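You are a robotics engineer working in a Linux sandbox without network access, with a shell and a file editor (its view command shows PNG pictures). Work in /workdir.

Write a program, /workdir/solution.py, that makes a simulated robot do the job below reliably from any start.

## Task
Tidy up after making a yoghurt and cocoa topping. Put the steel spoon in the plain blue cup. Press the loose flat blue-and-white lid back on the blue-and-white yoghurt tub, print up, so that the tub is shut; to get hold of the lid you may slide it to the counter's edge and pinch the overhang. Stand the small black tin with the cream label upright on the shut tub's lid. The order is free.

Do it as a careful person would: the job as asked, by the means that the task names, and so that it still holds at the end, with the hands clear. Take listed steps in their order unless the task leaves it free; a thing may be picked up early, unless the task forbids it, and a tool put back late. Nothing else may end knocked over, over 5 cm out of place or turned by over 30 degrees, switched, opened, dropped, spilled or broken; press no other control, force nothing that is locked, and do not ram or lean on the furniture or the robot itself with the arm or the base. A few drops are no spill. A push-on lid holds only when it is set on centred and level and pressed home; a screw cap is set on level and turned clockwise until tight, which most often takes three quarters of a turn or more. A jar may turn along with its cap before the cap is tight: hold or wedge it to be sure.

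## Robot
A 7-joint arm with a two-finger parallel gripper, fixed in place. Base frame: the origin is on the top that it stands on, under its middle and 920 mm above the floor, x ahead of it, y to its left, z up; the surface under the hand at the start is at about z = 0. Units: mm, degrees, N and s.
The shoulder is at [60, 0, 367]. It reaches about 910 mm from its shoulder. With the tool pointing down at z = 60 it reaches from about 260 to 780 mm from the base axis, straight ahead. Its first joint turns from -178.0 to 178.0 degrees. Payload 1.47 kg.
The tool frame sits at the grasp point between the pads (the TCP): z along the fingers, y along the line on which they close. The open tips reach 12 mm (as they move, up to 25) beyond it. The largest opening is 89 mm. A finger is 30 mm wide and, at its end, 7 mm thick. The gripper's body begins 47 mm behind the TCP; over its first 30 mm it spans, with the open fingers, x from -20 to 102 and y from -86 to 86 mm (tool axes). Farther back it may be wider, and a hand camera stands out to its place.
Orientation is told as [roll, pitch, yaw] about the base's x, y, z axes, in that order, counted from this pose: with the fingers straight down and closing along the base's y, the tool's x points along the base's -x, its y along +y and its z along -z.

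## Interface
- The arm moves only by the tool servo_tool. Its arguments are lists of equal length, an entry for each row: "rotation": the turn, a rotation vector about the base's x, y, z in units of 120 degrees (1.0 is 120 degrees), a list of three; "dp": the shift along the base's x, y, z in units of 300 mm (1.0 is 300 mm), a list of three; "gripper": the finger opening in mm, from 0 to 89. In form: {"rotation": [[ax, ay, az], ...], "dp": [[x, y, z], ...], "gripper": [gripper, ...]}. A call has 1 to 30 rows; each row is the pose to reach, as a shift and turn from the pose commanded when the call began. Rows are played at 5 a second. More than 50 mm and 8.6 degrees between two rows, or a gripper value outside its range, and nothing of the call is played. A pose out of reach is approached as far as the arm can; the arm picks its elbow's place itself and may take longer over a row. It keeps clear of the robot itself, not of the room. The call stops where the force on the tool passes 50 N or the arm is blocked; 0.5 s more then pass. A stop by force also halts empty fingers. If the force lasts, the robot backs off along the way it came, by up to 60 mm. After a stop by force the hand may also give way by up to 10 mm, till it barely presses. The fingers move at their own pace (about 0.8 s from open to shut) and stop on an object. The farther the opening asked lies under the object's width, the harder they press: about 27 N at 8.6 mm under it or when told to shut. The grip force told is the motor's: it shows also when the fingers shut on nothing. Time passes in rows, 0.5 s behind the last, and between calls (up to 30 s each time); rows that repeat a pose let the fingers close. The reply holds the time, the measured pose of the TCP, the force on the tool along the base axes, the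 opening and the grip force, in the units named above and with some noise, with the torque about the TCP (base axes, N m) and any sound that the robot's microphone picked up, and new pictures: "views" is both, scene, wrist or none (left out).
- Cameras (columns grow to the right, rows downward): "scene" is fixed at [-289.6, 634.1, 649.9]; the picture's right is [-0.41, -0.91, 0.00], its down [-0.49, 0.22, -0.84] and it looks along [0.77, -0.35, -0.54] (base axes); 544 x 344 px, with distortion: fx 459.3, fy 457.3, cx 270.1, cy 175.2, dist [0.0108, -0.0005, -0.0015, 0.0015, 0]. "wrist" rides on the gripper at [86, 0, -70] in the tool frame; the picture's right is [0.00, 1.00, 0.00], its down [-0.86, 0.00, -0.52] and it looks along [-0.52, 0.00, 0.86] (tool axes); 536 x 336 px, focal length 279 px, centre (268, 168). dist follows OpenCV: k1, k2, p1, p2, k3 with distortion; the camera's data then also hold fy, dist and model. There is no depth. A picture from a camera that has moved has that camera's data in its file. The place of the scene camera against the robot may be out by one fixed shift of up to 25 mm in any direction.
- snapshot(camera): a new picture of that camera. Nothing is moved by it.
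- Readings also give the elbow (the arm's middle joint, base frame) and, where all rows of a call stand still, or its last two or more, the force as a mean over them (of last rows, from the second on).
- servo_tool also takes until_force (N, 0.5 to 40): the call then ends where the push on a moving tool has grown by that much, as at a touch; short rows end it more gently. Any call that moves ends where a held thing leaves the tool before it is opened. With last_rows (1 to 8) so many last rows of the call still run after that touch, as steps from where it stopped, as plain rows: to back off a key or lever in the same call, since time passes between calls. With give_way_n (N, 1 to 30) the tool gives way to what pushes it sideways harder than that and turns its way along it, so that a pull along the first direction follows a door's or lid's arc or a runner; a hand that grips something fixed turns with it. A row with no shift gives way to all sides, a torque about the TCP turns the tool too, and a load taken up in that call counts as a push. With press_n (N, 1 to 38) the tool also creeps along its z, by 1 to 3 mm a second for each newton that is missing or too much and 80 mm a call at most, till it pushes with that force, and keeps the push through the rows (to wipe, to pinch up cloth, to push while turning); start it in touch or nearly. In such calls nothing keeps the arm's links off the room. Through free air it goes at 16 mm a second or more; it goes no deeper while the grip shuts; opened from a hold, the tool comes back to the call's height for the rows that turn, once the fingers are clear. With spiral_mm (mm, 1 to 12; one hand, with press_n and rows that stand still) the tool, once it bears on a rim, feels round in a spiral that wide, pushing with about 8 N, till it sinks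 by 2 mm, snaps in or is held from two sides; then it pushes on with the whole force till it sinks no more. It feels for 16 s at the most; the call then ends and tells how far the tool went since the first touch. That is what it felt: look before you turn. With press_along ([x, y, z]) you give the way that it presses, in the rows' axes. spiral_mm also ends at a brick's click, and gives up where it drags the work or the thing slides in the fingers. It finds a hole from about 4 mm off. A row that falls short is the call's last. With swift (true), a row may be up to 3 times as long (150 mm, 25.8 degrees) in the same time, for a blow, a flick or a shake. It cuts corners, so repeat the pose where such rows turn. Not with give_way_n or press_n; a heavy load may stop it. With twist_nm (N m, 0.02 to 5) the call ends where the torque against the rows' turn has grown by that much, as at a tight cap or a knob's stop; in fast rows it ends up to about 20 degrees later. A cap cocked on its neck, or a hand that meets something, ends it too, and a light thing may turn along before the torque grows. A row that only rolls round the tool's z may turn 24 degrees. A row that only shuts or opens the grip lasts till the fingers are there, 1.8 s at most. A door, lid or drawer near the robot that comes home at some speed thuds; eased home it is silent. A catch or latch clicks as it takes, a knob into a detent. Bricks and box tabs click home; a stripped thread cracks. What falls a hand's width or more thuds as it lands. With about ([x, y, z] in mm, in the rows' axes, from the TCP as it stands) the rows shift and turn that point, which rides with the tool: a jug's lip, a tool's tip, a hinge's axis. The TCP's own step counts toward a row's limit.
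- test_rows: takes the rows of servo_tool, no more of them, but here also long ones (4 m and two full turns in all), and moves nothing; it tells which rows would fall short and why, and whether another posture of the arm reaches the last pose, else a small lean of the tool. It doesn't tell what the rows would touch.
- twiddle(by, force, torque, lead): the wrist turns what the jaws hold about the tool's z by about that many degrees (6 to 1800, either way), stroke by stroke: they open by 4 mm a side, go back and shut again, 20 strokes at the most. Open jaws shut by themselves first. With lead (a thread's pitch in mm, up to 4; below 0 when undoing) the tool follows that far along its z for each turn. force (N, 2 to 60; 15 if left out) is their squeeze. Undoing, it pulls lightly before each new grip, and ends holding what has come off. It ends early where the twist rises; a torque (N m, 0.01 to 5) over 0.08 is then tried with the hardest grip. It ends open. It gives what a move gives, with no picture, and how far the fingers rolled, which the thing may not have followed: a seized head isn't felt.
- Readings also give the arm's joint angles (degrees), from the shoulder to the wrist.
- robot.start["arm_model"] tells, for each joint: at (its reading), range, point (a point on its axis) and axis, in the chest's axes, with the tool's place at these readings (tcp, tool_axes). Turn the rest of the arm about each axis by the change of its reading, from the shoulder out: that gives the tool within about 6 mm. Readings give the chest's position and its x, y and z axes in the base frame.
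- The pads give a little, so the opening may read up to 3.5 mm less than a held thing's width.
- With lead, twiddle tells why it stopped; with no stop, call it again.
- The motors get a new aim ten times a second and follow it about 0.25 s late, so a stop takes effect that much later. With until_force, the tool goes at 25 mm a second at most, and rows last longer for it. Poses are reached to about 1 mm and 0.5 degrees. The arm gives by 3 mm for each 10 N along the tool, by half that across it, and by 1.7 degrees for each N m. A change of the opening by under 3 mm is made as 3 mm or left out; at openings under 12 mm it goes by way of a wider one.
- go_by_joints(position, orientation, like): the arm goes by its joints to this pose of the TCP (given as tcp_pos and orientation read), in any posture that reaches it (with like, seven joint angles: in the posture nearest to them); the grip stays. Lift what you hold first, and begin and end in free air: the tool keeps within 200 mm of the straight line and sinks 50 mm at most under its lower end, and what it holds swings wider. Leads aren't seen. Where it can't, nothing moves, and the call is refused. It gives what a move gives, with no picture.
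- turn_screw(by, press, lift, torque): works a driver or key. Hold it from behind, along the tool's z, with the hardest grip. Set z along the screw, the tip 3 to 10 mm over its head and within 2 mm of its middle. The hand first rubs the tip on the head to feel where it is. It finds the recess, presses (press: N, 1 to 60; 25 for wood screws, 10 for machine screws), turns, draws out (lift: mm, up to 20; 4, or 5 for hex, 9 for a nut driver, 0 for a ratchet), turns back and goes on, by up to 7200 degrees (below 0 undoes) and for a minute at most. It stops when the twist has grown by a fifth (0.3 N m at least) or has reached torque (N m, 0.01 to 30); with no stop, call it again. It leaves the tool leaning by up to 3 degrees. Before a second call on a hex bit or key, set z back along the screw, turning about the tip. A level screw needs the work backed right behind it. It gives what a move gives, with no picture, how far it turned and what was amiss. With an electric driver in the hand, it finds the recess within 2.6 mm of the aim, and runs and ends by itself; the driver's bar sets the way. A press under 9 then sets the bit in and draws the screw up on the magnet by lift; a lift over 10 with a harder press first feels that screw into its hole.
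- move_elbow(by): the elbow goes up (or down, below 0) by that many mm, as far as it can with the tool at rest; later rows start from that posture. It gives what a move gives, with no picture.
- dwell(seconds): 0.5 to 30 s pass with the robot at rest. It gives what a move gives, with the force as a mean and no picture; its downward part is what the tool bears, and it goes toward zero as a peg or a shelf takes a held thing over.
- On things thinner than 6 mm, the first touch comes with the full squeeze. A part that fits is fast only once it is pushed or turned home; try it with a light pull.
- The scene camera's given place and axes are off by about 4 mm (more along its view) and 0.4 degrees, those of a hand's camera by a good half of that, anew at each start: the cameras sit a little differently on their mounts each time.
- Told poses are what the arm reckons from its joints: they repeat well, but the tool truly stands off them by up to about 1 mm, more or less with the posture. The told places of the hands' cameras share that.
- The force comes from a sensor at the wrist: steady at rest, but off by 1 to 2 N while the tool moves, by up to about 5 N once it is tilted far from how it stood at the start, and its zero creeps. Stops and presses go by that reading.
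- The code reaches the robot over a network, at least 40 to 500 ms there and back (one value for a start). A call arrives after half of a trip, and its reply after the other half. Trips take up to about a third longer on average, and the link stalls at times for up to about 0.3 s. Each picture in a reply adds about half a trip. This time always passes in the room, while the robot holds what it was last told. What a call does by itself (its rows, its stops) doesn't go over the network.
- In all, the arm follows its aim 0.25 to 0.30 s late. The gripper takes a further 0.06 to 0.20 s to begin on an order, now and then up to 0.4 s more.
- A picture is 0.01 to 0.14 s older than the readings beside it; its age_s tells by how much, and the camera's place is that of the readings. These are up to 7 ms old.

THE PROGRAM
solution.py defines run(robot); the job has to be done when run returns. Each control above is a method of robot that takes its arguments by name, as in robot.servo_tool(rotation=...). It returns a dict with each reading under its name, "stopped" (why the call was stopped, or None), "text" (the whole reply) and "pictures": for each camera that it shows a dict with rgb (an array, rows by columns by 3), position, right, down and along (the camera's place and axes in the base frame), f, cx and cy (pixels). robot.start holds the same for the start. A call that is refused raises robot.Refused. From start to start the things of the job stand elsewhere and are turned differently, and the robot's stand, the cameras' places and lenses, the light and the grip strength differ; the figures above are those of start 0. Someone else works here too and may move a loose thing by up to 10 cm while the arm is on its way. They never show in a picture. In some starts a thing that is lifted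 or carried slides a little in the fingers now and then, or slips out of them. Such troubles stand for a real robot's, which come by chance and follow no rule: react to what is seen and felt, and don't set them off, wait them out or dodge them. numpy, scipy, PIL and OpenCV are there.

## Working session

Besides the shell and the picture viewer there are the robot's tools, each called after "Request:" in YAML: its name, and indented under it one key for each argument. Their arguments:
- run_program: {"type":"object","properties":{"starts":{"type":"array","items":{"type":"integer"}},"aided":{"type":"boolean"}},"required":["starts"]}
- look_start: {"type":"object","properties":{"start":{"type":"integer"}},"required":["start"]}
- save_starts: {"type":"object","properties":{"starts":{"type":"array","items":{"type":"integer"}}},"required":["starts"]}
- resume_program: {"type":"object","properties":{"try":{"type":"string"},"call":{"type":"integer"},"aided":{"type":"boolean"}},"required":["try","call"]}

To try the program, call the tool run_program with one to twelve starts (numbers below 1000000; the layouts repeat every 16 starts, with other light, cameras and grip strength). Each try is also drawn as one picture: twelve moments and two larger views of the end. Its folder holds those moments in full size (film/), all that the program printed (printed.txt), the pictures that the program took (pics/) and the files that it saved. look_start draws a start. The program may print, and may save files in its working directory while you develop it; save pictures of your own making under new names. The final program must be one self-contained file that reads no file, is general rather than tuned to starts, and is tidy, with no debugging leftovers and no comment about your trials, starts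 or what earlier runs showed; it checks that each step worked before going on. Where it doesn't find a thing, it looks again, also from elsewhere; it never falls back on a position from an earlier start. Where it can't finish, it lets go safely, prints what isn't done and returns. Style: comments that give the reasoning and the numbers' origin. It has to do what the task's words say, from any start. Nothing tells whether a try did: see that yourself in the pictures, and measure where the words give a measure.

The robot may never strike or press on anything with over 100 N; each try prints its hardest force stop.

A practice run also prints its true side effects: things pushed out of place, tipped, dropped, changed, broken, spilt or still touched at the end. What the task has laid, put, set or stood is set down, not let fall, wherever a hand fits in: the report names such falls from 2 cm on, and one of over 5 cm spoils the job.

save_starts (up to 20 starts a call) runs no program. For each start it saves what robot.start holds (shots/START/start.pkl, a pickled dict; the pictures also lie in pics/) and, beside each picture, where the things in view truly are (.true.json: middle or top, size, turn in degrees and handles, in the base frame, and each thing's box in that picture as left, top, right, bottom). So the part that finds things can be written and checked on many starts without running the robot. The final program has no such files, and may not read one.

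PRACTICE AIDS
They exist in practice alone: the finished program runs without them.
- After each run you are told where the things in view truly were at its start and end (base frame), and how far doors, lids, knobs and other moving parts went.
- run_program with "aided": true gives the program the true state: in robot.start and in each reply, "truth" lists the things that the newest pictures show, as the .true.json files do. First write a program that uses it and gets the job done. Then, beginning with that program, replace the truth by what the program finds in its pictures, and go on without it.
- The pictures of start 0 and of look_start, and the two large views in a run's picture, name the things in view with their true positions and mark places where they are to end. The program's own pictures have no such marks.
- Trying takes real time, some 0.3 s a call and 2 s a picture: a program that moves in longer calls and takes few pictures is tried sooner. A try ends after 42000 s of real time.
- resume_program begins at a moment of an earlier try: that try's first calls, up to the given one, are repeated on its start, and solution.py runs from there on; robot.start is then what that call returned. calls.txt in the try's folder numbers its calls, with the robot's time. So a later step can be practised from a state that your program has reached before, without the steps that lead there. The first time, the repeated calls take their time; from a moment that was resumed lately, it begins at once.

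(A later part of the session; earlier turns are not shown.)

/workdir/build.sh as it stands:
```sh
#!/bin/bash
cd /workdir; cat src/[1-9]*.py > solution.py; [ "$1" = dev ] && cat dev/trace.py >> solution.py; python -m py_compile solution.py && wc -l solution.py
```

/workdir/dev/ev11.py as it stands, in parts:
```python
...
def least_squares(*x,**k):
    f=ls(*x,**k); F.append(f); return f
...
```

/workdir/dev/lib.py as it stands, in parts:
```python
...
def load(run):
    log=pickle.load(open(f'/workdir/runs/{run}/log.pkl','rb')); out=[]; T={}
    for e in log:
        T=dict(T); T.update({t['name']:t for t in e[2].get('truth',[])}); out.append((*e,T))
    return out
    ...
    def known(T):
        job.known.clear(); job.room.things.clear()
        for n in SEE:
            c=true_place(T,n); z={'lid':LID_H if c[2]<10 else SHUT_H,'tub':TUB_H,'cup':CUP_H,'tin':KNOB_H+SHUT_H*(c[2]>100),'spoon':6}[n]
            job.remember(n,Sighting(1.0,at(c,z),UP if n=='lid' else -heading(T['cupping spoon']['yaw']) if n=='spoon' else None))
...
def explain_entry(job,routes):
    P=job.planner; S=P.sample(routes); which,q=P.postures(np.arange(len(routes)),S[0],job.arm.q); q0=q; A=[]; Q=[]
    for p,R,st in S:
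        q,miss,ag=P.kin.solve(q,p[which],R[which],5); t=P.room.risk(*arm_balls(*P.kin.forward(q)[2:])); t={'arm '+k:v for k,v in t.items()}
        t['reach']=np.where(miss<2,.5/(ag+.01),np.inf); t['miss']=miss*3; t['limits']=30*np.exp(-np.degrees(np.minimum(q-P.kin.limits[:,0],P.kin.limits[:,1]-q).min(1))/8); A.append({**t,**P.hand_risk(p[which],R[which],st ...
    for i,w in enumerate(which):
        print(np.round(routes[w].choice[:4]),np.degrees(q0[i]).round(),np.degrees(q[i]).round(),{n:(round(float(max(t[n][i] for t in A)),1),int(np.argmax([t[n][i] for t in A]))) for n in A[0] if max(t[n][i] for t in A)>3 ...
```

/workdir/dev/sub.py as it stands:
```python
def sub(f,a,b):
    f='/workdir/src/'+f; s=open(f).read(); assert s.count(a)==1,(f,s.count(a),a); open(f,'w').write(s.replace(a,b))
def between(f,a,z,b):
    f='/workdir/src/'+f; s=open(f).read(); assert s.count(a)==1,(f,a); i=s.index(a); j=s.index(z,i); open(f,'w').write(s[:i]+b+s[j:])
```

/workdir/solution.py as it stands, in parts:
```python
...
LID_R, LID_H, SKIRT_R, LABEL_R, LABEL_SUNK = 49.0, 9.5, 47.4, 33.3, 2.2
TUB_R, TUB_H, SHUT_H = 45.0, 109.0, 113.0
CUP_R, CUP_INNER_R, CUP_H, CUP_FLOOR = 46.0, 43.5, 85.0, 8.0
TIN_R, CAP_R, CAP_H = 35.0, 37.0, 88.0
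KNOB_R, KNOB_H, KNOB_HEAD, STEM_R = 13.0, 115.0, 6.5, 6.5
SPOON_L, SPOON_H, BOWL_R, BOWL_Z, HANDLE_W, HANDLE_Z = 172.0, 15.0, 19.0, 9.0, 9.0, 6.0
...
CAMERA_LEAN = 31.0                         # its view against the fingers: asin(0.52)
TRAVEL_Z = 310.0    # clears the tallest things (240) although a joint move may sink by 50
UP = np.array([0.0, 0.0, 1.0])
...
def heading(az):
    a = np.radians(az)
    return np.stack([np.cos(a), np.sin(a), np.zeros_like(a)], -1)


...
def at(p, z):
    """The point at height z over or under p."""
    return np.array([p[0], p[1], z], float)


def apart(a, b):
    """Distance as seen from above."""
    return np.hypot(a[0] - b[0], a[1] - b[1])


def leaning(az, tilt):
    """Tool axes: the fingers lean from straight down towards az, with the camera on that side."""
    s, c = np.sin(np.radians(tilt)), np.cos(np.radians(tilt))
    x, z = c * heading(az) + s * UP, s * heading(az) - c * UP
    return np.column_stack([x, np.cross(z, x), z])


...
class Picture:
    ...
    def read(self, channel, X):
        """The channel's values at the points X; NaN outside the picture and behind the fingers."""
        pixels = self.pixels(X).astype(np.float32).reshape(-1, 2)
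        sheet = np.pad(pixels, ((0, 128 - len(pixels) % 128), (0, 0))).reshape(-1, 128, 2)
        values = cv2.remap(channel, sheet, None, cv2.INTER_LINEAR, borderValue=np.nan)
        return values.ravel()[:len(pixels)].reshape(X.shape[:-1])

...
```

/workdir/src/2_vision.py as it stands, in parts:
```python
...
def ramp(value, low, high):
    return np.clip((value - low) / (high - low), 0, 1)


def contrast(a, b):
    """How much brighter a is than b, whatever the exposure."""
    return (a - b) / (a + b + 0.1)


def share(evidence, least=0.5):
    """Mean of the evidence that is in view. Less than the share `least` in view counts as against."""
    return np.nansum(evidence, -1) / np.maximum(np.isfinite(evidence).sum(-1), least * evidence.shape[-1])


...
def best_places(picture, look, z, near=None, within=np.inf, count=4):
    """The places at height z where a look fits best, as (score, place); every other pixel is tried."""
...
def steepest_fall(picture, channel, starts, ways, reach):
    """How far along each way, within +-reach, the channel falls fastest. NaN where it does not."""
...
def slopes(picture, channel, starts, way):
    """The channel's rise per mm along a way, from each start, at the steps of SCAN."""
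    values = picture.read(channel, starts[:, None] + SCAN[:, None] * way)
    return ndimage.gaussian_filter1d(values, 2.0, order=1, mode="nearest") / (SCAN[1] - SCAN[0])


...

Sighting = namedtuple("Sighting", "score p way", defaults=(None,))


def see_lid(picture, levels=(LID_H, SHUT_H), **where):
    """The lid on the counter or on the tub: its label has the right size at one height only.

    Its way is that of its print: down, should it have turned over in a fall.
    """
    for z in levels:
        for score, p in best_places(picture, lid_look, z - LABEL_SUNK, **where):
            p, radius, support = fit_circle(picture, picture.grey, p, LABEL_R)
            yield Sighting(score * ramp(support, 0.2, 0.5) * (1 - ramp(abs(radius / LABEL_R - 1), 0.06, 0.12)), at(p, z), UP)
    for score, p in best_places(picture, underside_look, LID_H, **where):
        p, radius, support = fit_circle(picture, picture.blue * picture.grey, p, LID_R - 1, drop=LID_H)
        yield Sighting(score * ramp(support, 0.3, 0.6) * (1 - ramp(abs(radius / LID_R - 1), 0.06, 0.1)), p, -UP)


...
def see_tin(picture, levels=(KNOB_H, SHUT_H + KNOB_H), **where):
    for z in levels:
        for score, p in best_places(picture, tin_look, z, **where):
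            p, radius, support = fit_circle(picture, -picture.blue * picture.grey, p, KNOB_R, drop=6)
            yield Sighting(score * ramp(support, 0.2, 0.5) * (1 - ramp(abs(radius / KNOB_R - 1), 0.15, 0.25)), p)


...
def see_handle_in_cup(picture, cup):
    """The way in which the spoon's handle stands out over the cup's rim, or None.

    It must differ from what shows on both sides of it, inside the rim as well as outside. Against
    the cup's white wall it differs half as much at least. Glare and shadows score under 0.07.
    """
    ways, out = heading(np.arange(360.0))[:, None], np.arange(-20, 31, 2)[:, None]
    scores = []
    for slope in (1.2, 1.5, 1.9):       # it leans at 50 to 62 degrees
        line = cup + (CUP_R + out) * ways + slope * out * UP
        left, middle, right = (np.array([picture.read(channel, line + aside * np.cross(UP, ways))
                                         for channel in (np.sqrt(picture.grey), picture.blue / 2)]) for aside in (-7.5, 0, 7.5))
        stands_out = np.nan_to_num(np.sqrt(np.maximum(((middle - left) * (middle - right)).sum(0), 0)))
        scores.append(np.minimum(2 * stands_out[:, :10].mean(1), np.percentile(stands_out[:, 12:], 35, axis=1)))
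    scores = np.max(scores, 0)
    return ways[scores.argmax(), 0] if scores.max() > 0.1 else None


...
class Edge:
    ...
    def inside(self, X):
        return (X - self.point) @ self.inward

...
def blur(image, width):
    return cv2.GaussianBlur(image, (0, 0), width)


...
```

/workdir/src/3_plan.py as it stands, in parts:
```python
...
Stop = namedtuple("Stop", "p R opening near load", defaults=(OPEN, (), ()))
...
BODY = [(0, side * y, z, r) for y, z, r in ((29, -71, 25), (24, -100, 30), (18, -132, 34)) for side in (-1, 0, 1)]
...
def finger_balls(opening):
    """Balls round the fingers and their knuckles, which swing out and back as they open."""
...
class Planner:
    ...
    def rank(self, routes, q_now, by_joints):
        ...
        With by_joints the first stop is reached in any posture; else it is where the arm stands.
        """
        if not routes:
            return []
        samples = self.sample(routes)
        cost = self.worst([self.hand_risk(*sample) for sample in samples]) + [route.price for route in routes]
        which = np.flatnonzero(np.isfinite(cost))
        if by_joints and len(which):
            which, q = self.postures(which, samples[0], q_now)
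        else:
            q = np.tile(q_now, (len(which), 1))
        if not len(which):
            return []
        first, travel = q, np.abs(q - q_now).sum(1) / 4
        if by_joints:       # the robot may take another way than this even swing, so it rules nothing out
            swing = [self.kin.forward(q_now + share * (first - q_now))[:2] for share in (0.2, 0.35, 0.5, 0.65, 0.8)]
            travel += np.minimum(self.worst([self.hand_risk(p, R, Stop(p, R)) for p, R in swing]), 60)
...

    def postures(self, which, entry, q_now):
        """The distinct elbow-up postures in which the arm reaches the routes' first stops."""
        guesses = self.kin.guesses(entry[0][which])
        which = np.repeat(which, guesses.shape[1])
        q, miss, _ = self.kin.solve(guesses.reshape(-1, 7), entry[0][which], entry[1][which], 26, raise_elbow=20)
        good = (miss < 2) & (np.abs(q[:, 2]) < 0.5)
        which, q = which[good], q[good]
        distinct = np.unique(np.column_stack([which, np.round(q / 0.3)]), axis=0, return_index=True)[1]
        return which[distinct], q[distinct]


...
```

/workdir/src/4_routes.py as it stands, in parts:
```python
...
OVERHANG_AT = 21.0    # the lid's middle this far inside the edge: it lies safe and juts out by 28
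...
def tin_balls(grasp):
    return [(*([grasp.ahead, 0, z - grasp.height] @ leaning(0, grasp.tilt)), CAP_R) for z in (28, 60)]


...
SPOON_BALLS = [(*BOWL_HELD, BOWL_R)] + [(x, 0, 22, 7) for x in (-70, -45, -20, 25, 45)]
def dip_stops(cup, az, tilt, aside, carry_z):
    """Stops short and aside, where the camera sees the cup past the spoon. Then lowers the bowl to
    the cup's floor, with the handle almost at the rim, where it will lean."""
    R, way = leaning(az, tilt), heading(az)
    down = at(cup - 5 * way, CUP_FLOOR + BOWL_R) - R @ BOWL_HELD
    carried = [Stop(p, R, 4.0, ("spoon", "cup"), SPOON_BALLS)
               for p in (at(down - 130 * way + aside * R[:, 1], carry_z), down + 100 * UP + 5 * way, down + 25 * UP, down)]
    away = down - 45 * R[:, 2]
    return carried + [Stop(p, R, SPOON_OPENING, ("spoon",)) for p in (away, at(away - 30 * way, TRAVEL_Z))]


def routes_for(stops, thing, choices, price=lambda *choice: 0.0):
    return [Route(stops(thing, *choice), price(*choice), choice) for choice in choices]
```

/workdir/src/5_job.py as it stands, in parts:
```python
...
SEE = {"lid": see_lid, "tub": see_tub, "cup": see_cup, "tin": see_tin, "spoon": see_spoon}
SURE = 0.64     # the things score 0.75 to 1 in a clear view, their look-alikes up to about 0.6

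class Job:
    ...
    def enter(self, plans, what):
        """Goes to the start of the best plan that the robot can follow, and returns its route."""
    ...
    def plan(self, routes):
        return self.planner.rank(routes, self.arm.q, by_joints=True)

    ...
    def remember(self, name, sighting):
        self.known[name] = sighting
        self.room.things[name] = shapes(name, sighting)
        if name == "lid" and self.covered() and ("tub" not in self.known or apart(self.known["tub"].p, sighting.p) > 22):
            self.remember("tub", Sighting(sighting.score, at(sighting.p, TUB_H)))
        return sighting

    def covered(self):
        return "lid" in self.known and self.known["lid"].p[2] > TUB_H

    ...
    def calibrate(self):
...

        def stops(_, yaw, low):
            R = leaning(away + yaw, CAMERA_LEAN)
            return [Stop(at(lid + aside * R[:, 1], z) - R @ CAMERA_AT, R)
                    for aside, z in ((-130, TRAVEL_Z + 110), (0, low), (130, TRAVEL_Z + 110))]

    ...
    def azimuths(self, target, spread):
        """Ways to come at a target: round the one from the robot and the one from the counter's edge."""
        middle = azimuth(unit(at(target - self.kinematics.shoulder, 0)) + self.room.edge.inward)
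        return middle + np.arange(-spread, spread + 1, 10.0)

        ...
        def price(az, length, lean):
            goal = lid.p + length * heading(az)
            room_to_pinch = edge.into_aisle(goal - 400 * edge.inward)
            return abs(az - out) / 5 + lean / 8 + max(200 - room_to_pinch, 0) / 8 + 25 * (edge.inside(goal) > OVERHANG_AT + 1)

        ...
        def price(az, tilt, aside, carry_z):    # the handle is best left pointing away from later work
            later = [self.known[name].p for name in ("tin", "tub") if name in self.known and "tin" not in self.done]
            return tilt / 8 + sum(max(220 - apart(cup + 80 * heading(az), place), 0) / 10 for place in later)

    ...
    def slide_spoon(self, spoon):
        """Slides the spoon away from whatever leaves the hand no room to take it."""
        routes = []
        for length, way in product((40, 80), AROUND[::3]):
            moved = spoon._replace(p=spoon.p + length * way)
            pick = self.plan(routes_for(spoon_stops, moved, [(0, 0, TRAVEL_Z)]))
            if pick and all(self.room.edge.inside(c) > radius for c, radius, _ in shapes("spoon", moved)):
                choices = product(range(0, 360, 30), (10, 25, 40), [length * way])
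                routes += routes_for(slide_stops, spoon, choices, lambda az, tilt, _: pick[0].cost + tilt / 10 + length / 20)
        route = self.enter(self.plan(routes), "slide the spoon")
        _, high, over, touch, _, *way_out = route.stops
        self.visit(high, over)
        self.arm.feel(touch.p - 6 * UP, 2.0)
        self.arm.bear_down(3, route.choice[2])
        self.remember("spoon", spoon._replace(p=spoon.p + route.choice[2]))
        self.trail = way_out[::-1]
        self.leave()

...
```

Request:
run_program:
  starts: [86,93,94,95,96,97,98,99,100,101]
  aided: true

```text
start 86: the program ran to its end; ended at 384 s after 184 calls; force stops 0; side effects: none; picture: runs/073_start86/film.png
truly, at the start (base frame, mm): cupping spoon middle [318.0, 356.0, 7.0], turned 86.0 degrees; bean cup middle [455.0, 466.0, 43.0], turned -175.0 degrees; dairy tub middle [430.0, 741.0, 55.0], turned 41.0 degrees; cocoa tin middle [580.0, 424.0, 43.0], turned 10.0 degrees; lid middle [330.0, 533.0, 5.0], turned -90.0 degrees; kettle lid middle [616.0, 97.0, 215.0], turned to -0.0 degrees (shut 0.0, open 82.0); shop grinder run switch middle [506.0, -201.0, 155.0], turned to 8.0 degrees (shut 8.0, open -8.0); kettle middle [625.0, 70.0, 114.0], turned -70.0 degrees; kettle switch middle [542.0, 15.0, 38.0], turned to -0.0 degrees (shut 0.0, open 14.0)
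truly, at the end (base frame, mm): cupping spoon middle [486.0, 457.0, 74.0], turned 165.0 degrees; bean cup middle [455.0, 466.0, 43.0], turned -175.0 degrees; cocoa tin middle [430.0, 742.0, 155.0], turned -27.0 degrees; cocoa tin lid middle [430.0, 742.0, 213.0], turned -27.0 degrees; recipe block middle [750.0, 780.0, 95.0], turned -90.0 degrees
truly, parts that move: kettle lid turns from 0 (shut) to 82 (open) degrees: -0 at the start, -0 to -0 on the way, -0 at the end; shop grinder run switch turns from 8 (shut) to -8 (open) degrees: 8 at the start, 8 to 8 on the way, 8 at the end; kettle switch turns from 0 (shut) to 14 (open) degrees: -0 at the start, -0 to -0 on the way, -0 at the end; bottle fridge door turns from 0 (shut) to 100 (open) degrees: 0 at the start, 0 to 0 on the way, 0 at the end
stow_spoon: the spoon is not where it was
All is done.

start 93: the program ran to its end; ended at 343 s after 169 calls; force stops 0; side effects: none; picture: runs/073_start93/film.png
truly, at the start (base frame, mm): cupping spoon middle [370.0, 329.0, 7.0], turned -90.0 degrees; bean cup middle [547.0, 359.0, 43.0], turned -133.0 degrees; dairy tub middle [448.0, 657.0, 55.0], turned 69.0 degrees; cocoa tin middle [747.0, 431.0, 43.0], turned 138.0 degrees; lid middle [330.0, 469.0, 5.0], turned -90.0 degrees
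truly, at the end (base frame, mm): cupping spoon middle [566.0, 325.0, 77.0], turned 118.0 degrees; bean cup middle [547.0, 359.0, 43.0], turned -133.0 degrees; dairy tub middle [448.0, 657.0, 55.0], turned 69.0 degrees; cocoa tin middle [447.0, 658.0, 155.0], turned 152.0 degrees; lid middle [448.0, 657.0, 108.0], turned -65.0 degrees; cocoa tin lid middle [447.0, 658.0, 213.0], turned 152.0 degrees; recipe block middle [750.0, 730.0, 95.0], turned -90.0 degrees
truly, parts that move: kettle lid turns from 0 (shut) to 82 (open) degrees: -0 at the start, -0 to -0 on the way, -0 at the end; shop grinder grind dial turns from 0 (shut) to 120 (open) degrees: 60 at the start, 60 to 60 on the way, 60 at the end; kettle switch turns from 0 (shut) to 14 (open) degrees: -0 at the start, -0 to -0 on the way, -0 at the end; shop grinder run switch turns from 8 (shut) to -8 (open) degrees: 8 at the start, 8 to 8 on the way, 8 at the end; bottle fridge door turns from 0 (shut) to 100 (open) degrees: 0 at the start, 0 to 0 on the way, 0 at the end
All is done.

start 94: the program ran to its end; ended at 376 s after 167 calls; force stops 0; side effects: none; picture: runs/073_start94/film.png
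truly, at the start (base frame, mm): cupping spoon middle [611.0, 34.0, 7.0], turned 55.0 degrees; bean cup middle [776.0, 46.0, 43.0], turned 51.0 degrees; dairy tub middle [837.0, 262.0, 55.0], turned 136.0 degrees; cocoa tin middle [728.0, -163.0, 43.0], turned -25.0 degrees; lid middle [696.0, 229.0, 5.0], turned -135.0 degrees
truly, at the end (base frame, mm): cupping spoon middle [808.0, 33.0, 74.0], turned 160.0 degrees; bean cup middle [776.0, 46.0, 43.0], turned 51.0 degrees; lid middle [837.0, 262.0, 108.0], turned -135.0 degrees; cocoa tin lid middle [838.0, 261.0, 213.0], turned 12.0 degrees
truly, parts that move: kettle lid turns from 0 (shut) to 82 (open) degrees: -0 at the start, -0 to -0 on the way, -0 at the end; kettle switch turns from 0 (shut) to 14 (open) degrees: -0 at the start, -0 to -0 on the way, -0 at the end
All is done.

start 95: the program ran to its end; ended at 348 s after 169 calls; force stops 0; side effects: none; picture: runs/073_start95/film.png
truly, at the start (base frame, mm): cupping spoon middle [536.0, 33.0, 7.0], turned 140.0 degrees; bean cup middle [678.0, -122.0, 43.0], turned 30.0 degrees; dairy tub middle [689.0, 77.0, 55.0], turned 145.0 degrees; cocoa tin middle [866.0, -172.0, 43.0], turned 124.0 degrees; lid middle [637.0, 212.0, 5.0], turned -135.0 degrees; kettle lid middle [530.0, -298.0, 215.0], turned to -0.0 degrees (shut 0.0, open 82.0); kettle middle [518.0, -323.0, 114.0], turned -115.0 degrees; kettle switch middle [420.0, -304.0, 38.0], turned to -0.0 degrees (shut 0.0, open 14.0); kettle base middle [531.0, -295.0, 12.0], turned -115.0 degrees
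truly, at the end (base frame, mm): cupping spoon middle [680.0, -155.0, 74.0], turned 92.0 degrees; bean cup middle [678.0, -122.0, 43.0], turned 30.0 degrees; cocoa tin lid middle [690.0, 78.0, 213.0], turned 134.0 degrees; kettle lid middle [530.0, -298.0, 215.0], turned to -0.0 degrees (shut 0.0, open 82.0)
truly, parts that move: kettle lid turns from 0 (shut) to 82 (open) degrees: -0 at the start, -0 to -0 on the way, -0 at the end; kettle switch turns from 0 (shut) to 14 (open) degrees: -0 at the start, -0 to -0 on the way, -0 at the end; bottle fridge door turns from 0 (shut) to 100 (open) degrees: 0 at the start, 0 to 0 on the way, 0 at the end
All is done.

start 96: the program ran to its end; ended at 359 s after 167 calls; force stops 0; side effects: none; picture: runs/073_start96/film.png
truly, at the start (base frame, mm): cupping spoon middle [341.0, 403.0, 7.0], turned 175.0 degrees; bean cup middle [405.0, 171.0, 43.0], turned 25.0 degrees; dairy tub middle [487.0, 679.0, 55.0], turned -76.0 degrees; cocoa tin middle [606.0, 583.0, 43.0], turned 169.0 degrees; lid middle [330.0, 532.0, 5.0], turned -90.0 degrees; cocoa tin lid middle [606.0, 583.0, 100.0], turned 169.0 degrees; kettle lid middle [616.0, 96.0, 215.0], turned to -0.0 degrees (shut 0.0, open 82.0)
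truly, at the end (base frame, mm): cupping spoon middle [418.0, 138.0, 76.0], turned 114.0 degrees; bean cup middle [405.0, 171.0, 43.0], turned 25.0 degrees; dairy tub middle [487.0, 679.0, 55.0], turned -76.0 degrees; cocoa tin middle [486.0, 678.0, 155.0], turned -179.0 degrees; lid middle [487.0, 679.0, 108.0], turned -74.0 degrees; cocoa tin lid middle [486.0, 678.0, 213.0], turned -179.0 degrees; recipe block middle [750.0, 730.0, 95.0], turned -90.0 degrees
truly, parts that move: kettle lid turns from 0 (shut) to 82 (open) degrees: -0 at the start, -0 to -0 on the way, -0 at the end; kettle switch turns from 0 (shut) to 14 (open) degrees: -0 at the start, -0 to -0 on the way, -0 at the end; shop grinder run switch turns from 8 (shut) to -8 (open) degrees: 8 at the start, 8 to 8 on the way, 8 at the end; bottle fridge door turns from 0 (shut) to 100 (open) degrees: 0 at the start, 0 to 0 on the way, 0 at the end
All is done.

start 97: the program ran to its end; ended at 398 s after 166 calls; force stops 0; side effects: none; picture: runs/073_start97/film.png
truly, at the start (base frame, mm): cupping spoon middle [422.0, 371.0, 7.0], turned 27.0 degrees; bean cup middle [612.0, 502.0, 43.0], turned 25.0 degrees; dairy tub middle [470.0, 505.0, 55.0], turned 0.0 degrees; cocoa tin middle [750.0, 419.0, 43.0], turned 58.0 degrees; lid middle [330.0, 533.0, 5.0], turned -90.0 degrees; kettle lid middle [616.0, 97.0, 215.0], turned to -0.0 degrees (shut 0.0, open 82.0); kettle middle [625.0, 70.0, 114.0], turned -70.0 degrees; kettle switch middle [542.0, 15.0, 38.0], turned to -0.0 degrees (shut 0.0, open 14.0); kettle base middle [614.0, 100.0, 12.0], turned -70.0 degrees; coffee box middle [750.0, 303.0, 85.0], turned -98.0 degrees; shop grinder run switch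 middle [506.0, -251.0, 155.0], turned to 8.0 degrees (shut 8.0, open -8.0)
truly, at the end (base frame, mm): cupping spoon middle [617.0, 533.0, 73.0], turned -99.0 degrees; bean cup middle [612.0, 502.0, 43.0], turned 25.0 degrees; dairy tub middle [470.0, 505.0, 55.0], turned 0.0 degrees; cocoa tin middle [471.0, 503.0, 155.0], turned 38.0 degrees; lid middle [470.0, 505.0, 108.0], turned -94.0 degrees; cocoa tin lid middle [471.0, 503.0, 213.0], turned 38.0 degrees; kettle lid middle [616.0, 97.0, 215.0], turned to -0.0 degrees (shut 0.0, open 82.0)
truly, parts that move: kettle lid turns from 0 (shut) to 82 (open) degrees: -0 at the start, -0 to -0 on the way, -0 at the end; kettle switch turns from 0 (shut) to 14 (open) degrees: -0 at the start, -0 to -0 on the way, -0 at the end; shop grinder run switch turns from 8 (shut) to -8 (open) degrees: 8 at the start, 8 to 8 on the way, 8 at the end; bottle fridge door turns from 0 (shut) to 100 (open) degrees: 0 at the start, 0 to 0 on the way, 0 at the end
All is done.

start 98: the program ran to its end; ended at 380 s after 180 calls; force stops 0; side effects: none; picture: runs/073_start98/film.png
truly, at the start (base frame, mm): cupping spoon middle [446.0, -320.0, 7.0], turned -39.0 degrees; bean cup middle [468.0, -614.0, 43.0], turned -89.0 degrees; dairy tub middle [731.0, -475.0, 55.0], turned -176.0 degrees; cocoa tin middle [617.0, -615.0, 43.0], turned 76.0 degrees; lid middle [637.0, -330.0, 5.0], turned 180.0 degrees; kettle lid middle [201.0, -616.0, 215.0], turned to -0.0 degrees (shut 0.0, open 82.0); kettle middle [174.0, -625.0, 114.0], turned -160.0 degrees; kettle switch middle [119.0, -542.0, 38.0], turned to -0.0 degrees (shut 0.0, open 14.0); kettle base middle [204.0, -614.0, 12.0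], turned -160.0 degrees
truly, at the end (base frame, mm): cupping spoon middle [456.0, -646.0, 75.0], turned 63.0 degrees; bean cup middle [468.0, -614.0, 43.0], turned -89.0 degrees; dairy tub middle [731.0, -475.0, 55.0], turned -176.0 degrees; cocoa tin middle [730.0, -476.0, 155.0], turned 62.0 degrees; lid middle [731.0, -475.0, 108.0], turned -162.0 degrees; cocoa tin lid middle [730.0, -476.0, 213.0], turned 62.0 degrees; recipe block middle [730.0, -750.0, 95.0], turned 180.0 degrees
truly, parts that move: kettle lid turns from 0 (shut) to 82 (open) degrees: -0 at the start, -0 to -0 on the way, -0 at the end; kettle switch turns from 0 (shut) to 14 (open) degrees: -0 at the start, -0 to -0 on the way, -0 at the end
stow_spoon: the spoon has been moved
All is done.

start 99: the program ran to its end; ended at 367 s after 166 calls; force stops 0; side effects: none; picture: runs/073_start99/film.png
truly, at the start (base frame, mm): cupping spoon middle [511.0, 55.0, 7.0], turned -117.0 degrees; bean cup middle [595.0, -63.0, 43.0], turned -137.0 degrees; dairy tub middle [820.0, 217.0, 55.0], turned 178.0 degrees; cocoa tin middle [890.0, -137.0, 43.0], turned -85.0 degrees; lid middle [629.0, 162.0, 5.0], turned -135.0 degrees
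truly, at the end (base frame, mm): cupping spoon middle [587.0, -94.0, 73.0], turned 74.0 degrees; bean cup middle [595.0, -63.0, 43.0], turned -137.0 degrees; lid middle [820.0, 217.0, 108.0], turned -120.0 degrees; cocoa tin lid middle [822.0, 217.0, 213.0], turned -62.0 degrees; recipe block middle [1047.0, -14.0, 95.0], turned -135.0 degrees
truly, parts that move: kettle lid turns from 0 (shut) to 82 (open) degrees: -0 at the start, -0 to -0 on the way, -0 at the end; kettle switch turns from 0 (shut) to 14 (open) degrees: -0 at the start, -0 to -0 on the way, -0 at the end; shop grinder run switch turns from 8 (shut) to -8 (open) degrees: 8 at the start, 8 to 8 on the way, 8 at the end; bottle fridge door turns from 0 (shut) to 100 (open) degrees: 0 at the start, 0 to 0 on the way, 0 at the end
All is done.

start 100: the program ran to its end; ended at 333 s after 165 calls; force stops 0; side effects: none; picture: runs/073_start100/film.png
truly, at the start (base frame, mm): cupping spoon middle [329.0, 372.0, 7.0], turned -141.0 degrees; bean cup middle [596.0, 342.0, 43.0], turned -89.0 degrees; dairy tub middle [479.0, 636.0, 55.0], turned -52.0 degrees; cocoa tin middle [518.0, 468.0, 43.0], turned 2.0 degrees; lid middle [330.0, 538.0, 5.0], turned -90.0 degrees; kettle lid middle [616.0, 102.0, 215.0], turned to -0.0 degrees (shut 0.0, open 82.0); kettle middle [625.0, 75.0, 114.0], turned -70.0 degrees; kettle switch middle [542.0, 20.0, 38.0], turned to -0.0 degrees (shut 0.0, open 14.0); kettle base middle [614.0, 105.0, 12.0], turned -70.0 degrees; shop grinder run switch middle [506.0, -251.0, 155.0], turned to 8.0 degrees (shut 8.0, open -8.0)
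truly, at the end (base frame, mm): cupping spoon middle [620.0, 320.0, 73.0], turned 136.0 degrees; bean cup middle [596.0, 341.0, 43.0], turned -89.0 degrees; dairy tub middle [479.0, 636.0, 55.0], turned -52.0 degrees; cocoa tin middle [480.0, 637.0, 155.0], turned 38.0 degrees; lid middle [479.0, 636.0, 108.0], turned -89.0 degrees; cocoa tin lid middle [480.0, 637.0, 213.0], turned 38.0 degrees; recipe block middle [750.0, 730.0, 95.0], turned -90.0 degrees
truly, parts that move: kettle lid turns from 0 (shut) to 82 (open) degrees: -0 at the start, -0 to -0 on the way, -0 at the end; kettle switch turns from 0 (shut) to 14 (open) degrees: -0 at the start, -0 to -0 on the way, -0 at the end; shop grinder run switch turns from 8 (shut) to -8 (open) degrees: 8 at the start, 8 to 8 on the way, 8 at the end; bottle fridge door turns from 0 (shut) to 100 (open) degrees: 0 at the start, 0 to 0 on the way, 0 at the end
All is done.

start 101: the program ran to its end; ended at 346 s after 167 calls; force stops 0; side effects: none; picture: runs/073_start101/film.png
truly, at the start (base frame, mm): cupping spoon middle [548.0, 468.0, 7.0], turned 175.0 degrees; bean cup middle [403.0, 343.0, 43.0], turned 121.0 degrees; dairy tub middle [438.0, 698.0, 55.0], turned 127.0 degrees; cocoa tin middle [722.0, 450.0, 43.0], turned -55.0 degrees; lid middle [330.0, 541.0, 5.0], turned -90.0 degrees; kettle lid middle [616.0, 105.0, 215.0], turned to -0.0 degrees (shut 0.0, open 82.0); kettle middle [625.0, 78.0, 114.0], turned -70.0 degrees; kettle switch middle [542.0, 23.0, 38.0], turned to -0.0 degrees (shut 0.0, open 14.0); coffee box middle [750.0, 311.0, 85.0], turned -98.0 degrees; kettle base middle [614.0, 108.0, 12.0], turned -70.0 degrees; cocoa tin lid middle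 [722.0, 450.0, 100.0], turned -55.0 degrees
truly, at the end (base frame, mm): cupping spoon middle [411.0, 311.0, 74.0], turned 102.0 degrees; bean cup middle [403.0, 343.0, 43.0], turned 121.0 degrees; lid middle [438.0, 698.0, 108.0], turned -76.0 degrees; cocoa tin lid middle [440.0, 699.0, 213.0], turned -31.0 degrees; recipe block middle [750.0, 730.0, 95.0], turned -90.0 degrees
truly, parts that move: kettle lid turns from 0 (shut) to 82 (open) degrees: -0 at the start, -0 to -0 on the way, -0 at the end; kettle switch turns from 0 (shut) to 14 (open) degrees: -0 at the start, -0 to -0 on the way, -0 at the end; bottle fridge door turns from 0 (shut) to 100 (open) degrees: 0 at the start, 0 to 0 on the way, 0 at the end
All is done.
```

```bash
cd /workdir && python dev/sum.py 073 | grep -v "^ *$" | grep "!" ; ./build.sh && python - <<'EOF'
import ast,re,collections
src=open('solution.py').read(); t=ast.parse(src)
words=collections.Counter(re.findall(r'[A-Za-z_][A-Za-z_0-9]*',re.sub(r'#.*','',src)))
defs=[n.name for n in ast.walk(t) if isinstance(n,(ast.FunctionDef,ast.ClassDef))]+[n.id for n in ast.walk(t) if isinstance(n,ast.Name) and isinstance(n.ctx,ast.Store)]+[n.attr for n in ast.walk(t) if isinstance(n,ast.Attribute) and isinstance(n.ctx,ast.Store)]+[(a.asname or a.name) for n in ast.walk(t) if isinstance(n,(ast.Import,ast.ImportFrom)) for a in n.names]
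print('once:',sorted({d for d in defs if words[d]<2}))
for f in ast.walk(t):
    if isinstance(f,ast.FunctionDef):
        used={n.id for n in ast.walk(f) if isinstance(n,ast.Name) and isinstance(n.ctx,ast.Load)}
        st={n.id for n in ast.walk(f) if isinstance(n,ast.Name) and isinstance(n.ctx,ast.Store)}|{a.arg for a in f.args.args}
        u=[x for x in st-used if x not in('_','self')]
        if u: print(f.name,u)
L=src.split('\n'); print(len(L),'long',collections.Counter(min(len(l)//10*10,140) for l in L if len(l)>110))
for i,l in enumerate(L):
    if len(l)>122: print(i+1,len(l))
print([l for l in L if re.search(r'trial|start \d|earlier run|debug|truth|practi',l,re.I)])
EOF
which black ruff autopep8 yapf 2>/dev/null
```

```text
    ! the spoon is not where it was @119
    ! the spoon has been moved @115
1708 solution.py
once: ['run']
postures ['q_now']
places ['inwards', 'az']
price ['aside', 'carry_z']
places ['askew', 'turn']
places ['az']
price ['az']
1709 long Counter({110: 38, 120: 31, 130: 7, 140: 1})
353 127
390 129
397 142
442 126
475 125
485 129
511 128
526 125
615 127
647 128
680 128
749 125
803 132
858 123
871 129
880 127
965 130
985 133
986 127
1020 138
1028 124
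1040 126
1091 123
1259 130
1269 131
1297 126
1389 126
1391 125
1424 124
1459 123
1526 133
1530 123
1540 125
1687 128
[]
```

```bash
cd /workdir && awk 'length>120 {print FILENAME":"FNR": "$0}' src/*.py | sed 's/^src\///'
```

```text
2_vision.py:94:     return share(ramp(band - label, 0.02, 0.1) * ramp(lit, 0, 0.05), 0.7) * ramp(share(ramp(band - beyond, 0, 0.08)), 0.3, 0.7)
2_vision.py:131:     return share(ramp(round_it - knob, 0.04, 0.18) * ramp(-knob, 0.08, 0.16), 0.8) * share(ramp(contrast(lit, cap), -0.05, 0.12))
2_vision.py:138:     tried = (cv2.dilate(np.nan_to_num(picture.grey), np.ones((41, 41)))[v, u] > 0.12) & (np.linalg.norm(places - picture.eye, axis=-1) < 1500)
2_vision.py:183:         fit = least_squares(lambda c: np.append(np.linalg.norm(points - c[:2], axis=1) - c[2], [hold * (c[2] - radius)] * 20),
2_vision.py:216:             yield Sighting(score * ramp(support, 0.2, 0.5) * (1 - ramp(abs(radius / LABEL_R - 1), 0.06, 0.12)), at(p, z), UP)
2_vision.py:226:         yield Sighting(look(picture, p[None])[0] * ramp(support, 0.15, 0.4) * (1 - ramp(abs(size / radius - 1), 0.055, 0.09)), p)
2_vision.py:252:         change = np.hypot(slopes(picture, np.sqrt(picture.grey), line, normal), slopes(picture, picture.blue, line, normal) / 2)
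2_vision.py:267:     aheads = np.cos(np.radians(droops))[:, None] * R[:, 2] - np.sin(np.radians(droops))[:, None] * np.sign(R[2, 1]) * R[:, 1]
2_vision.py:356:         left, right = (steepest_fall(picture, picture.grey, line + side * HANDLE_W / 2, side, 6) for side in (across, -across))
2_vision.py:388:                                          for channel in (np.sqrt(picture.grey), picture.blue / 2)]) for aside in (-7.5, 0, 7.5))
2_vision.py:421:             found = np.concatenate([line + steepest_fall(picture, picture.grey, line, self.inward, reach)[:, None] * self.inward
2_vision.py:490:                 likeness = blur(detail * other, 5) / np.sqrt(blur(detail ** 2 * both, 5) * blur(other ** 2 * both, 5) + 1e-6)
3_plan.py:14: BODY += [(0, -42, -163, 13)] + [(0, 0, z, 41) for z in (-170, -205, -240)] + [(20 * c, 20 * s, -282, 28) for c, s, _ in AROUND[::6]]
3_plan.py:69:             terms["clutter"] = np.where(gap > -35, 25 * np.exp(-np.maximum(gap, 0) / 14) + 3 * np.maximum(-gap, 0), np.inf)
3_plan.py:82:         legs = [(np.array([s.p for s in stops]), np.array([s.R for s in stops]), stops[0]._replace(load=[s.load for s in stops]))
3_plan.py:91:         balls = np.hstack([np.reshape(stop.load, (len(p), -1, 4)), np.tile(finger_balls(stop.opening) + BODY, (len(p), 1, 1))])
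4_routes.py:20:         return [(p, CUP_R, CUP_H)] + [(p + (CUP_R + out) * sighting.way, 10.0, CUP_H + 15 + 1.5 * out) for out in (0, 12, 24, 36)]
4_routes.py:40:     low = [(start - 8 * way - 25 * R[:, 2], ()), (start - 8 * way, ()), (goal, load), (goal - back, ()), (goal - back + 25 * UP, ())]
4_routes.py:41:     before, after = ([Stop(at(p - 20 * way, z), upright, opening) for z in (TRAVEL_Z, 135)] for p in (lid, lid + length * way))
4_routes.py:75:     return carried + [Stop(p, dipping, 14.0, ("lid", "tub")) for p in (free, out, out - 17 * way + 40 * UP, at(out - 32 * way, TRAVEL_Z))]
4_routes.py:83:     return [Stop(p, R, 0.0, near) for p in (at(touch - 2 * back, TRAVEL_Z), touch + 70 * UP - back, touch + 12 * UP, touch)]
4_routes.py:95:     approach = [Stop(p, R, opening) for p in (at(before - 40 * heading(az), TRAVEL_Z), before + 20 * UP, grip - 50 * R[:, 2])]
4_routes.py:96:     lifted = [Stop(p, R, 2 * TIN_R, ("tin", "counter") + ("lid", "tub") * int(tin[2] > SHUT_H + CAP_H), tin_balls(grasp))
4_routes.py:146:                for p in (at(down - 130 * way + aside * R[:, 1], carry_z), down + 100 * UP + 5 * way, down + 25 * UP, down)]
5_job.py:120:         if name == "lid" and self.covered() and ("tub" not in self.known or apart(self.known["tub"].p, sighting.p) > 22):
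5_job.py:160:         for along, inside in ((400, 150), (300, 430), (100, 430), (-100, 430), (-300, 430), (-400, 220), (-150, 150), (130, 150)):
5_job.py:170:         hints = sorted((peak for picture in pictures for peak in best_places(picture, lid_look, LID_H)), key=lambda peak: -peak[0])
5_job.py:198:             route = self.enter(self.plan(routes_for(stops, None, choices, lambda yaw, low: (low - abs(yaw)) / 10)), "the lid")
5_job.py:290:             return abs(az - out) / 5 + lean / 8 + max(200 - room_to_pinch, 0) / 8 + 25 * (edge.inside(goal) > OVERHANG_AT + 1)
5_job.py:292:         pushes = [(out + turn, (edge.inside(lid.p) - OVERHANG_AT) / np.cos(np.radians(turn))) for turn in range(-60, 61, 10)]
5_job.py:325:         choices = [(inward + turn, side, inwards) for turn in range(-30, 31, 10) for side in (1, -1) for inwards in (50, 0)]
5_job.py:326:         picks = routes_for(pinch_stops, lid, choices, lambda az, side, inwards: abs(az - inward) / 10 + 4 * (not inwards))
5_job.py:360:         route = self.enter(self.plan(routes_for(press_stops, lid.p, choices, lambda az, tilt: tilt / 15)), "press the lid")
5_job.py:427:             choices = [(az, tilt, aside, carry_z) for az in self.azimuths(cup, 120)[::2] for tilt in (55, 63) for aside in (-90, 90)]
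5_job.py:431:         return routes_for(spoon_stops, spoon, choices, lambda askew, turn, z: abs(askew) + abs(turn) / 60 + z / 50), places
5_job.py:441:                 routes += routes_for(slide_stops, spoon, choices, lambda az, tilt, _: pick[0].cost + tilt / 10 + length / 20)
5_job.py:588: TASKS = {"lid": "the lid is not pressed on the tub", "spoon": "the spoon is not in the cup", "tin": "the tin is not on the tub"}
```

```bash
cd /workdir && cp -r src dev/src_bak4 && cp solution.py dev/solution_before_wrap.py && python - <<'EOF'
exec(open('dev/sub.py').read())
f='2_vision.py'
sub(f,"    return share(ramp(band - label, 0.02, 0.1) * ramp(lit, 0, 0.05), 0.7) * ramp(share(ramp(band - beyond, 0, 0.08)), 0.3, 0.7)\n",
"    ends = ramp(share(ramp(band - beyond, 0, 0.08)), 0.3, 0.7)\n    return share(ramp(band - label, 0.02, 0.1) * ramp(lit, 0, 0.05), 0.7) * ends\n")
sub(f,"    return share(ramp(round_it - knob, 0.04, 0.18) * ramp(-knob, 0.08, 0.16), 0.8) * share(ramp(contrast(lit, cap), -0.05, 0.12))\n",
"    brown = share(ramp(round_it - knob, 0.04, 0.18) * ramp(-knob, 0.08, 0.16), 0.8)\n    return brown * share(ramp(contrast(lit, cap), -0.05, 0.12))\n")
sub(f,"    tried = (cv2.dilate(np.nan_to_num(picture.grey), np.ones((41, 41)))[v, u] > 0.12) & (np.linalg.norm(places - picture.eye, axis=-1) < 1500)\n",
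"    tried = cv2.dilate(np.nan_to_num(picture.grey), np.ones((41, 41)))[v, u] > 0.12     # near something lit\n    tried &= np.linalg.norm(places - picture.eye, axis=-1) < 1500\n")
sub(f,"""        fit = least_squares(lambda c: np.append(np.linalg.norm(points - c[:2], axis=1) - c[2], [hold * (c[2] - radius)] * 20),
                            [*centre[:2], size], loss="soft_l1", f_scale=0.3 * grain)
""","""
        def misfit(c):
            return np.append(np.linalg.norm(points - c[:2], axis=1) - c[2], [hold * (c[2] - radius)] * 20)

        fit = least_squares(misfit, [*centre[:2], size], loss="soft_l1", f_scale=0.3 * grain)
""")
sub(f,'''Sighting = namedtuple("Sighting", "score p way", defaults=(None,))

''','''Sighting = namedtuple("Sighting", "score p way", defaults=(None,))


def right_size(found, meant, fine, too_much):
    """1 if a size is off by no more than the share `fine`, falling to 0 at `too_much`."""
    return 1 - ramp(abs(found / meant - 1), fine, too_much)

''')
sub(f,"(1 - ramp(abs(radius / LABEL_R - 1), 0.06, 0.12))","right_size(radius, LABEL_R, 0.06, 0.12)")
sub(f,"(1 - ramp(abs(radius / LID_R - 1), 0.06, 0.1))","right_size(radius, LID_R, 0.06, 0.1)")
sub(f,"(1 - ramp(abs(size / radius - 1), 0.055, 0.09))","right_size(size, radius, 0.055, 0.09)")
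sub(f,"(1 - ramp(abs(radius / KNOB_R - 1), 0.15, 0.25))","right_size(radius, KNOB_R, 0.15, 0.25)")
sub(f,"        change = np.hypot(slopes(picture, np.sqrt(picture.grey), line, normal), slopes(picture, picture.blue, line, normal) / 2)\n",
"        change = np.hypot(slopes(picture, np.sqrt(picture.grey), line, normal),\n                          slopes(picture, picture.blue, line, normal) / 2)\n")
sub(f,"    aheads = np.cos(np.radians(droops))[:, None] * R[:, 2] - np.sin(np.radians(droops))[:, None] * np.sign(R[2, 1]) * R[:, 1]\n",
"    angles = np.radians(droops)[:, None]\n    aheads = np.cos(angles) * R[:, 2] - np.sin(angles) * np.sign(R[2, 1]) * R[:, 1]\n")
sub(f,"        left, right = (steepest_fall(picture, picture.grey, line + side * HANDLE_W / 2, side, 6) for side in (across, -across))\n",
"        left, right = (steepest_fall(picture, picture.grey, line + side * HANDLE_W / 2, side, 6)\n                       for side in (across, -across))\n")
sub(f,"""    scores = []
    for slope in""","""    channels, scores = (np.sqrt(picture.grey), picture.blue / 2), []
    for slope in""")
sub(f,"for channel in (np.sqrt(picture.grey), picture.blue / 2)]) for aside","for channel in channels]) for aside")
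sub(f,"the cup's white wall it differs half as much at least. Glare and shadows score under 0.07.","the cup's white wall it differs half as much at least. Glare and shadows are too wide for that.")
sub(f,"""            found = np.concatenate([line + steepest_fall(picture, picture.grey, line, self.inward, reach)[:, None] * self.inward
                                    for picture in pictures])
""","""            falls = [steepest_fall(picture, picture.grey, line, self.inward, reach) for picture in pictures]
            found = np.concatenate([line + fall[:, None] * self.inward for fall in falls])
""")
sub(f,"""                likeness = blur(detail * other, 5) / np.sqrt(blur(detail ** 2 * both, 5) * blur(other ** 2 * both, 5) + 1e-6)
""","""                strength = np.sqrt(blur(detail ** 2 * both, 5) * blur(other ** 2 * both, 5) + 1e-6)
                likeness = blur(detail * other, 5) / strength
""")
f='3_plan.py'
sub(f,"for z in (-170, -205, -240)] + [(20 * c","for z in (-170, -205, -240)]\nBODY += [(20 * c")
sub(f,"""            terms["clutter"] = np.where(gap > -35, 25 * np.exp(-np.maximum(gap, 0) / 14) + 3 * np.maximum(-gap, 0), np.inf)
""","""            cost = 25 * np.exp(-np.maximum(gap, 0) / 14) + 3 * np.maximum(-gap, 0)
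            terms["clutter"] = np.where(gap > -35, cost, np.inf)
""")
sub(f,"np.array([s.R for s in stops]), stops[0]._replace(","np.array([s.R for s in stops]),\n                 stops[0]._replace(")
sub(f,"        balls = np.hstack([np.reshape(stop.load, (len(p), -1, 4)), np.tile(finger_balls(stop.opening) + BODY, (len(p), 1, 1))])\n",
"        hand = np.tile(finger_balls(stop.opening) + BODY, (len(p), 1, 1))\n        balls = np.hstack([np.reshape(stop.load, (len(p), -1, 4)), hand])\n")
sub(f,"self.postures(which, samples[0], q_now)","self.postures(which, samples[0])")
sub(f,"def postures(self, which, entry, q_now):","def postures(self, which, entry):")
f='4_routes.py'
sub(f,"        return [(p, CUP_R, CUP_H)] + [(p + (CUP_R + out) * sighting.way, 10.0, CUP_H + 15 + 1.5 * out) for out in (0, 12, 24, 36)]\n",
"        handle = [(p + (CUP_R + out) * sighting.way, 10.0, CUP_H + 15 + 1.5 * out) for out in (0, 12, 24, 36)]\n        return [(p, CUP_R, CUP_H)] + handle\n")
sub(f,"(goal, load), (goal - back, ()),","(goal, load),\n           (goal - back, ()),")
sub(f,"for z in (TRAVEL_Z, 135)] for p in","for z in (TRAVEL_Z, 135)]\n                     for p in")
sub(f,"""    return carried + [Stop(p, dipping, 14.0, ("lid", "tub")) for p in (free, out, out - 17 * way + 40 * UP, at(out - 32 * way, TRAVEL_Z))]
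""","""    way_out = free, out, out - 17 * way + 40 * UP, at(out - 32 * way, TRAVEL_Z)
    return carried + [Stop(p, dipping, 14.0, ("lid", "tub")) for p in way_out]
""")
sub(f,"""    return [Stop(p, R, 0.0, near) for p in (at(touch - 2 * back, TRAVEL_Z), touch + 70 * UP - back, touch + 12 * UP, touch)]
""","""    way_in = at(touch - 2 * back, TRAVEL_Z), touch + 70 * UP - back, touch + 12 * UP, touch
    return [Stop(p, R, 0.0, near) for p in way_in]
""")
sub(f,"""    approach = [Stop(p, R, opening) for p in (at(before - 40 * heading(az), TRAVEL_Z), before + 20 * UP, grip - 50 * R[:, 2])]
    lifted = [Stop(p, R, 2 * TIN_R, ("tin", "counter") + ("lid", "tub") * int(tin[2] > SHUT_H + CAP_H), tin_balls(grasp))
""","""    approach = [Stop(p, R, opening)
                for p in (at(before - 40 * heading(az), TRAVEL_Z), before + 20 * UP, grip - 50 * R[:, 2])]
    under = ("lid", "tub") if tin[2] > SHUT_H + CAP_H else ()
    lifted = [Stop(p, R, 2 * TIN_R, ("tin", "counter", *under), tin_balls(grasp))
""")
sub(f,"""    carried = [Stop(p, R, 4.0, ("spoon", "cup"), SPOON_BALLS)
               for p in (at(down - 130 * way + aside * R[:, 1], carry_z), down + 100 * UP + 5 * way, down + 25 * UP, down)]
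""","""    look = at(down - 130 * way + aside * R[:, 1], carry_z)
    carried = [Stop(p, R, 4.0, ("spoon", "cup"), SPOON_BALLS)
               for p in (look, down + 100 * UP + 5 * way, down + 25 * UP, down)]
""")
f='5_job.py'
sub(f,"SURE = 0.64     # the things score 0.75 to 1 in a clear view, their look-alikes up to about 0.6",
"SURE = 0.64     # about two thirds of a thing's marks must show: a look-alike may share half of them")
sub(f,"""        if name == "lid" and self.covered() and ("tub" not in self.known or apart(self.known["tub"].p, sighting.p) > 22):
            self.remember("tub", Sighting(sighting.score, at(sighting.p, TUB_H)))
""","""        if name == "lid" and self.covered():    # the tub is hidden now, and has gone with the lid if that has
            if "tub" not in self.known or apart(self.known["tub"].p, sighting.p) > 22:
                self.remember("tub", Sighting(sighting.score, at(sighting.p, TUB_H)))
""")
sub(f,"(-300, 430), (-400, 220),","(-300, 430),\n                              (-400, 220),")
sub(f,"        hints = sorted((peak for picture in pictures for peak in best_places(picture, lid_look, LID_H)), key=lambda peak: -peak[0])\n",
"        hints = [peak for picture in pictures for peak in best_places(picture, lid_look, LID_H)]\n        hints.sort(key=lambda peak: -peak[0])\n")
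sub(f,"""            route = self.enter(self.plan(routes_for(stops, None, choices, lambda yaw, low: (low - abs(yaw)) / 10)), "the lid")
""","""            routes = routes_for(stops, lid, choices, lambda yaw, low: (low - abs(yaw)) / 10)
            route = self.enter(self.plan(routes), "the lid")
""")
sub(f,"""        def stops(_, yaw, low):
            R = leaning(away + yaw, CAMERA_LEAN)
            return [Stop(at(lid + aside""","""        def stops(target, yaw, low):
            R = leaning(away + yaw, CAMERA_LEAN)
            return [Stop(at(target + aside""")
sub(f,"""            return abs(az - out) / 5 + lean / 8 + max(200 - room_to_pinch, 0) / 8 + 25 * (edge.inside(goal) > OVERHANG_AT + 1)

        pushes = [(out + turn, (edge.inside(lid.p) - OVERHANG_AT) / np.cos(np.radians(turn))) for turn in range(-60, 61, 10)]
""","""            falls_short = edge.inside(goal) > OVERHANG_AT + 1
            return abs(az - out) / 5 + lean / 8 + max(200 - room_to_pinch, 0) / 8 + 25 * falls_short

        to_go = edge.inside(lid.p) - OVERHANG_AT
        pushes = [(out + turn, to_go / np.cos(np.radians(turn))) for turn in range(-60, 61, 10)]
""")
sub(f,"""        choices = [(inward + turn, side, inwards) for turn in range(-30, 31, 10) for side in (1, -1) for inwards in (50, 0)]
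        picks = routes_for(pinch_stops, lid, choices, lambda az, side, inwards: abs(az - inward) / 10 + 4 * (not inwards))
""","""        def price(az, side, inwards):
            return abs(az - inward) / 10 + 4 * (not inwards)

        picks = routes_for(pinch_stops, lid, product(inward + np.arange(-30, 31, 10), (1, -1), (50, 0)), price)
""")
sub(f,"""        route = self.enter(self.plan(routes_for(press_stops, lid.p, choices, lambda az, tilt: tilt / 15)), "press the lid")
""","""        routes = routes_for(press_stops, lid.p, choices, lambda az, tilt: tilt / 15)
        route = self.enter(self.plan(routes), "press the lid")
""")
sub(f,"choices = [(az, tilt, aside, carry_z) for az in self.azimuths(cup, 120)[::2] for tilt in (55, 63) for aside in (-90, 90)]",
"choices = product(self.azimuths(cup, 120)[::2], (55, 63), (-90, 90), [carry_z])")
sub(f,"""        return routes_for(spoon_stops, spoon, choices, lambda askew, turn, z: abs(askew) + abs(turn) / 60 + z / 50), places
""","""        picks = routes_for(spoon_stops, spoon, choices, lambda askew, turn, z: abs(askew) + abs(turn) / 60 + z / 50)
        return picks, places
""")
sub(f,"""                choices = product(range(0, 360, 30), (10, 25, 40), [length * way])
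                routes += routes_for(slide_stops, spoon, choices, lambda az, tilt, _: pick[0].cost + tilt / 10 + length / 20)
""","""                choices, cost = product(range(0, 360, 30), (10, 25, 40), [length * way]), pick[0].cost + length / 20
                routes += routes_for(slide_stops, spoon, choices, lambda az, tilt, _: cost + tilt / 10)
""")
sub(f,'''TASKS = {"lid": "the lid is not pressed on the tub", "spoon": "the spoon is not in the cup", "tin": "the tin is not on the tub"}''',
'''TASKS = {"lid": "the lid is not pressed on the tub",
         "spoon": "the spoon is not in the cup",
         "tin": "the tin is not on the tub"}''')
EOF
sed -i 's/P.postures(np.arange(len(routes)),S\[0\],job.arm.q)/P.postures(np.arange(len(routes)),S[0])/' dev/lib.py
awk 'length>120 {print FILENAME":"FNR": "$0}' src/*.py; ./build.sh; cat > /tmp/t.py <<'EOF'
exec(open('/workdir/dev/lib.py').read())
# the tidied code must ask for the very same calls as the recorded run did
name=sys.argv[1]
def calls_of(path):
    g={}; exec(compile(open(path).read(),path,'exec'),g)
    U=pickle.Unpickler(open(f'/workdir/runs/{name}/log.pkl','rb')); U.load(); start,calls=U.load(); out=[]
    class R:
        Refused=type('Refused',(Exception,),{})
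        def __getattr__(s,k):
            def call(**kw):
                kind,r=calls[len(out)]; out.append((k,kw)); assert kind==k,(len(out),kind,k)
                if r is None: raise s.Refused()
                return r
            return call
    r=R(); r.start=start; g['run'](r); return out
a,b=calls_of('/workdir/dev/solution_before_wrap.py'),calls_of('/workdir/solution.py')
print(name,len(a),len(b),'same' if a==b else [i for i,(x,y) in enumerate(zip(a,b)) if x!=y][:10])
EOF
export OMP_NUM_THREADS=1; python /tmp/t.py 073_start86 & python /tmp/t.py 073_start98; wait
```

```text
1747 solution.py
stow_spoon: the spoon has been moved
All is done.
stow_spoon: the spoon has been moved
All is done.
073_start98 180 180 same
stow_spoon: the spoon is not where it was
All is done.
stow_spoon: the spoon is not where it was
All is done.
073_start86 184 184 same
```

```bash
cd /workdir && grep -c "practice overlay" solution.py; grep -n "open(\|truth\|pickle" solution.py; cp solution.py dev/final_v1.py; md5sum solution.py
```

```text
0
a1cbd483199040c6bcd4a6fc00da514c  solution.py
```

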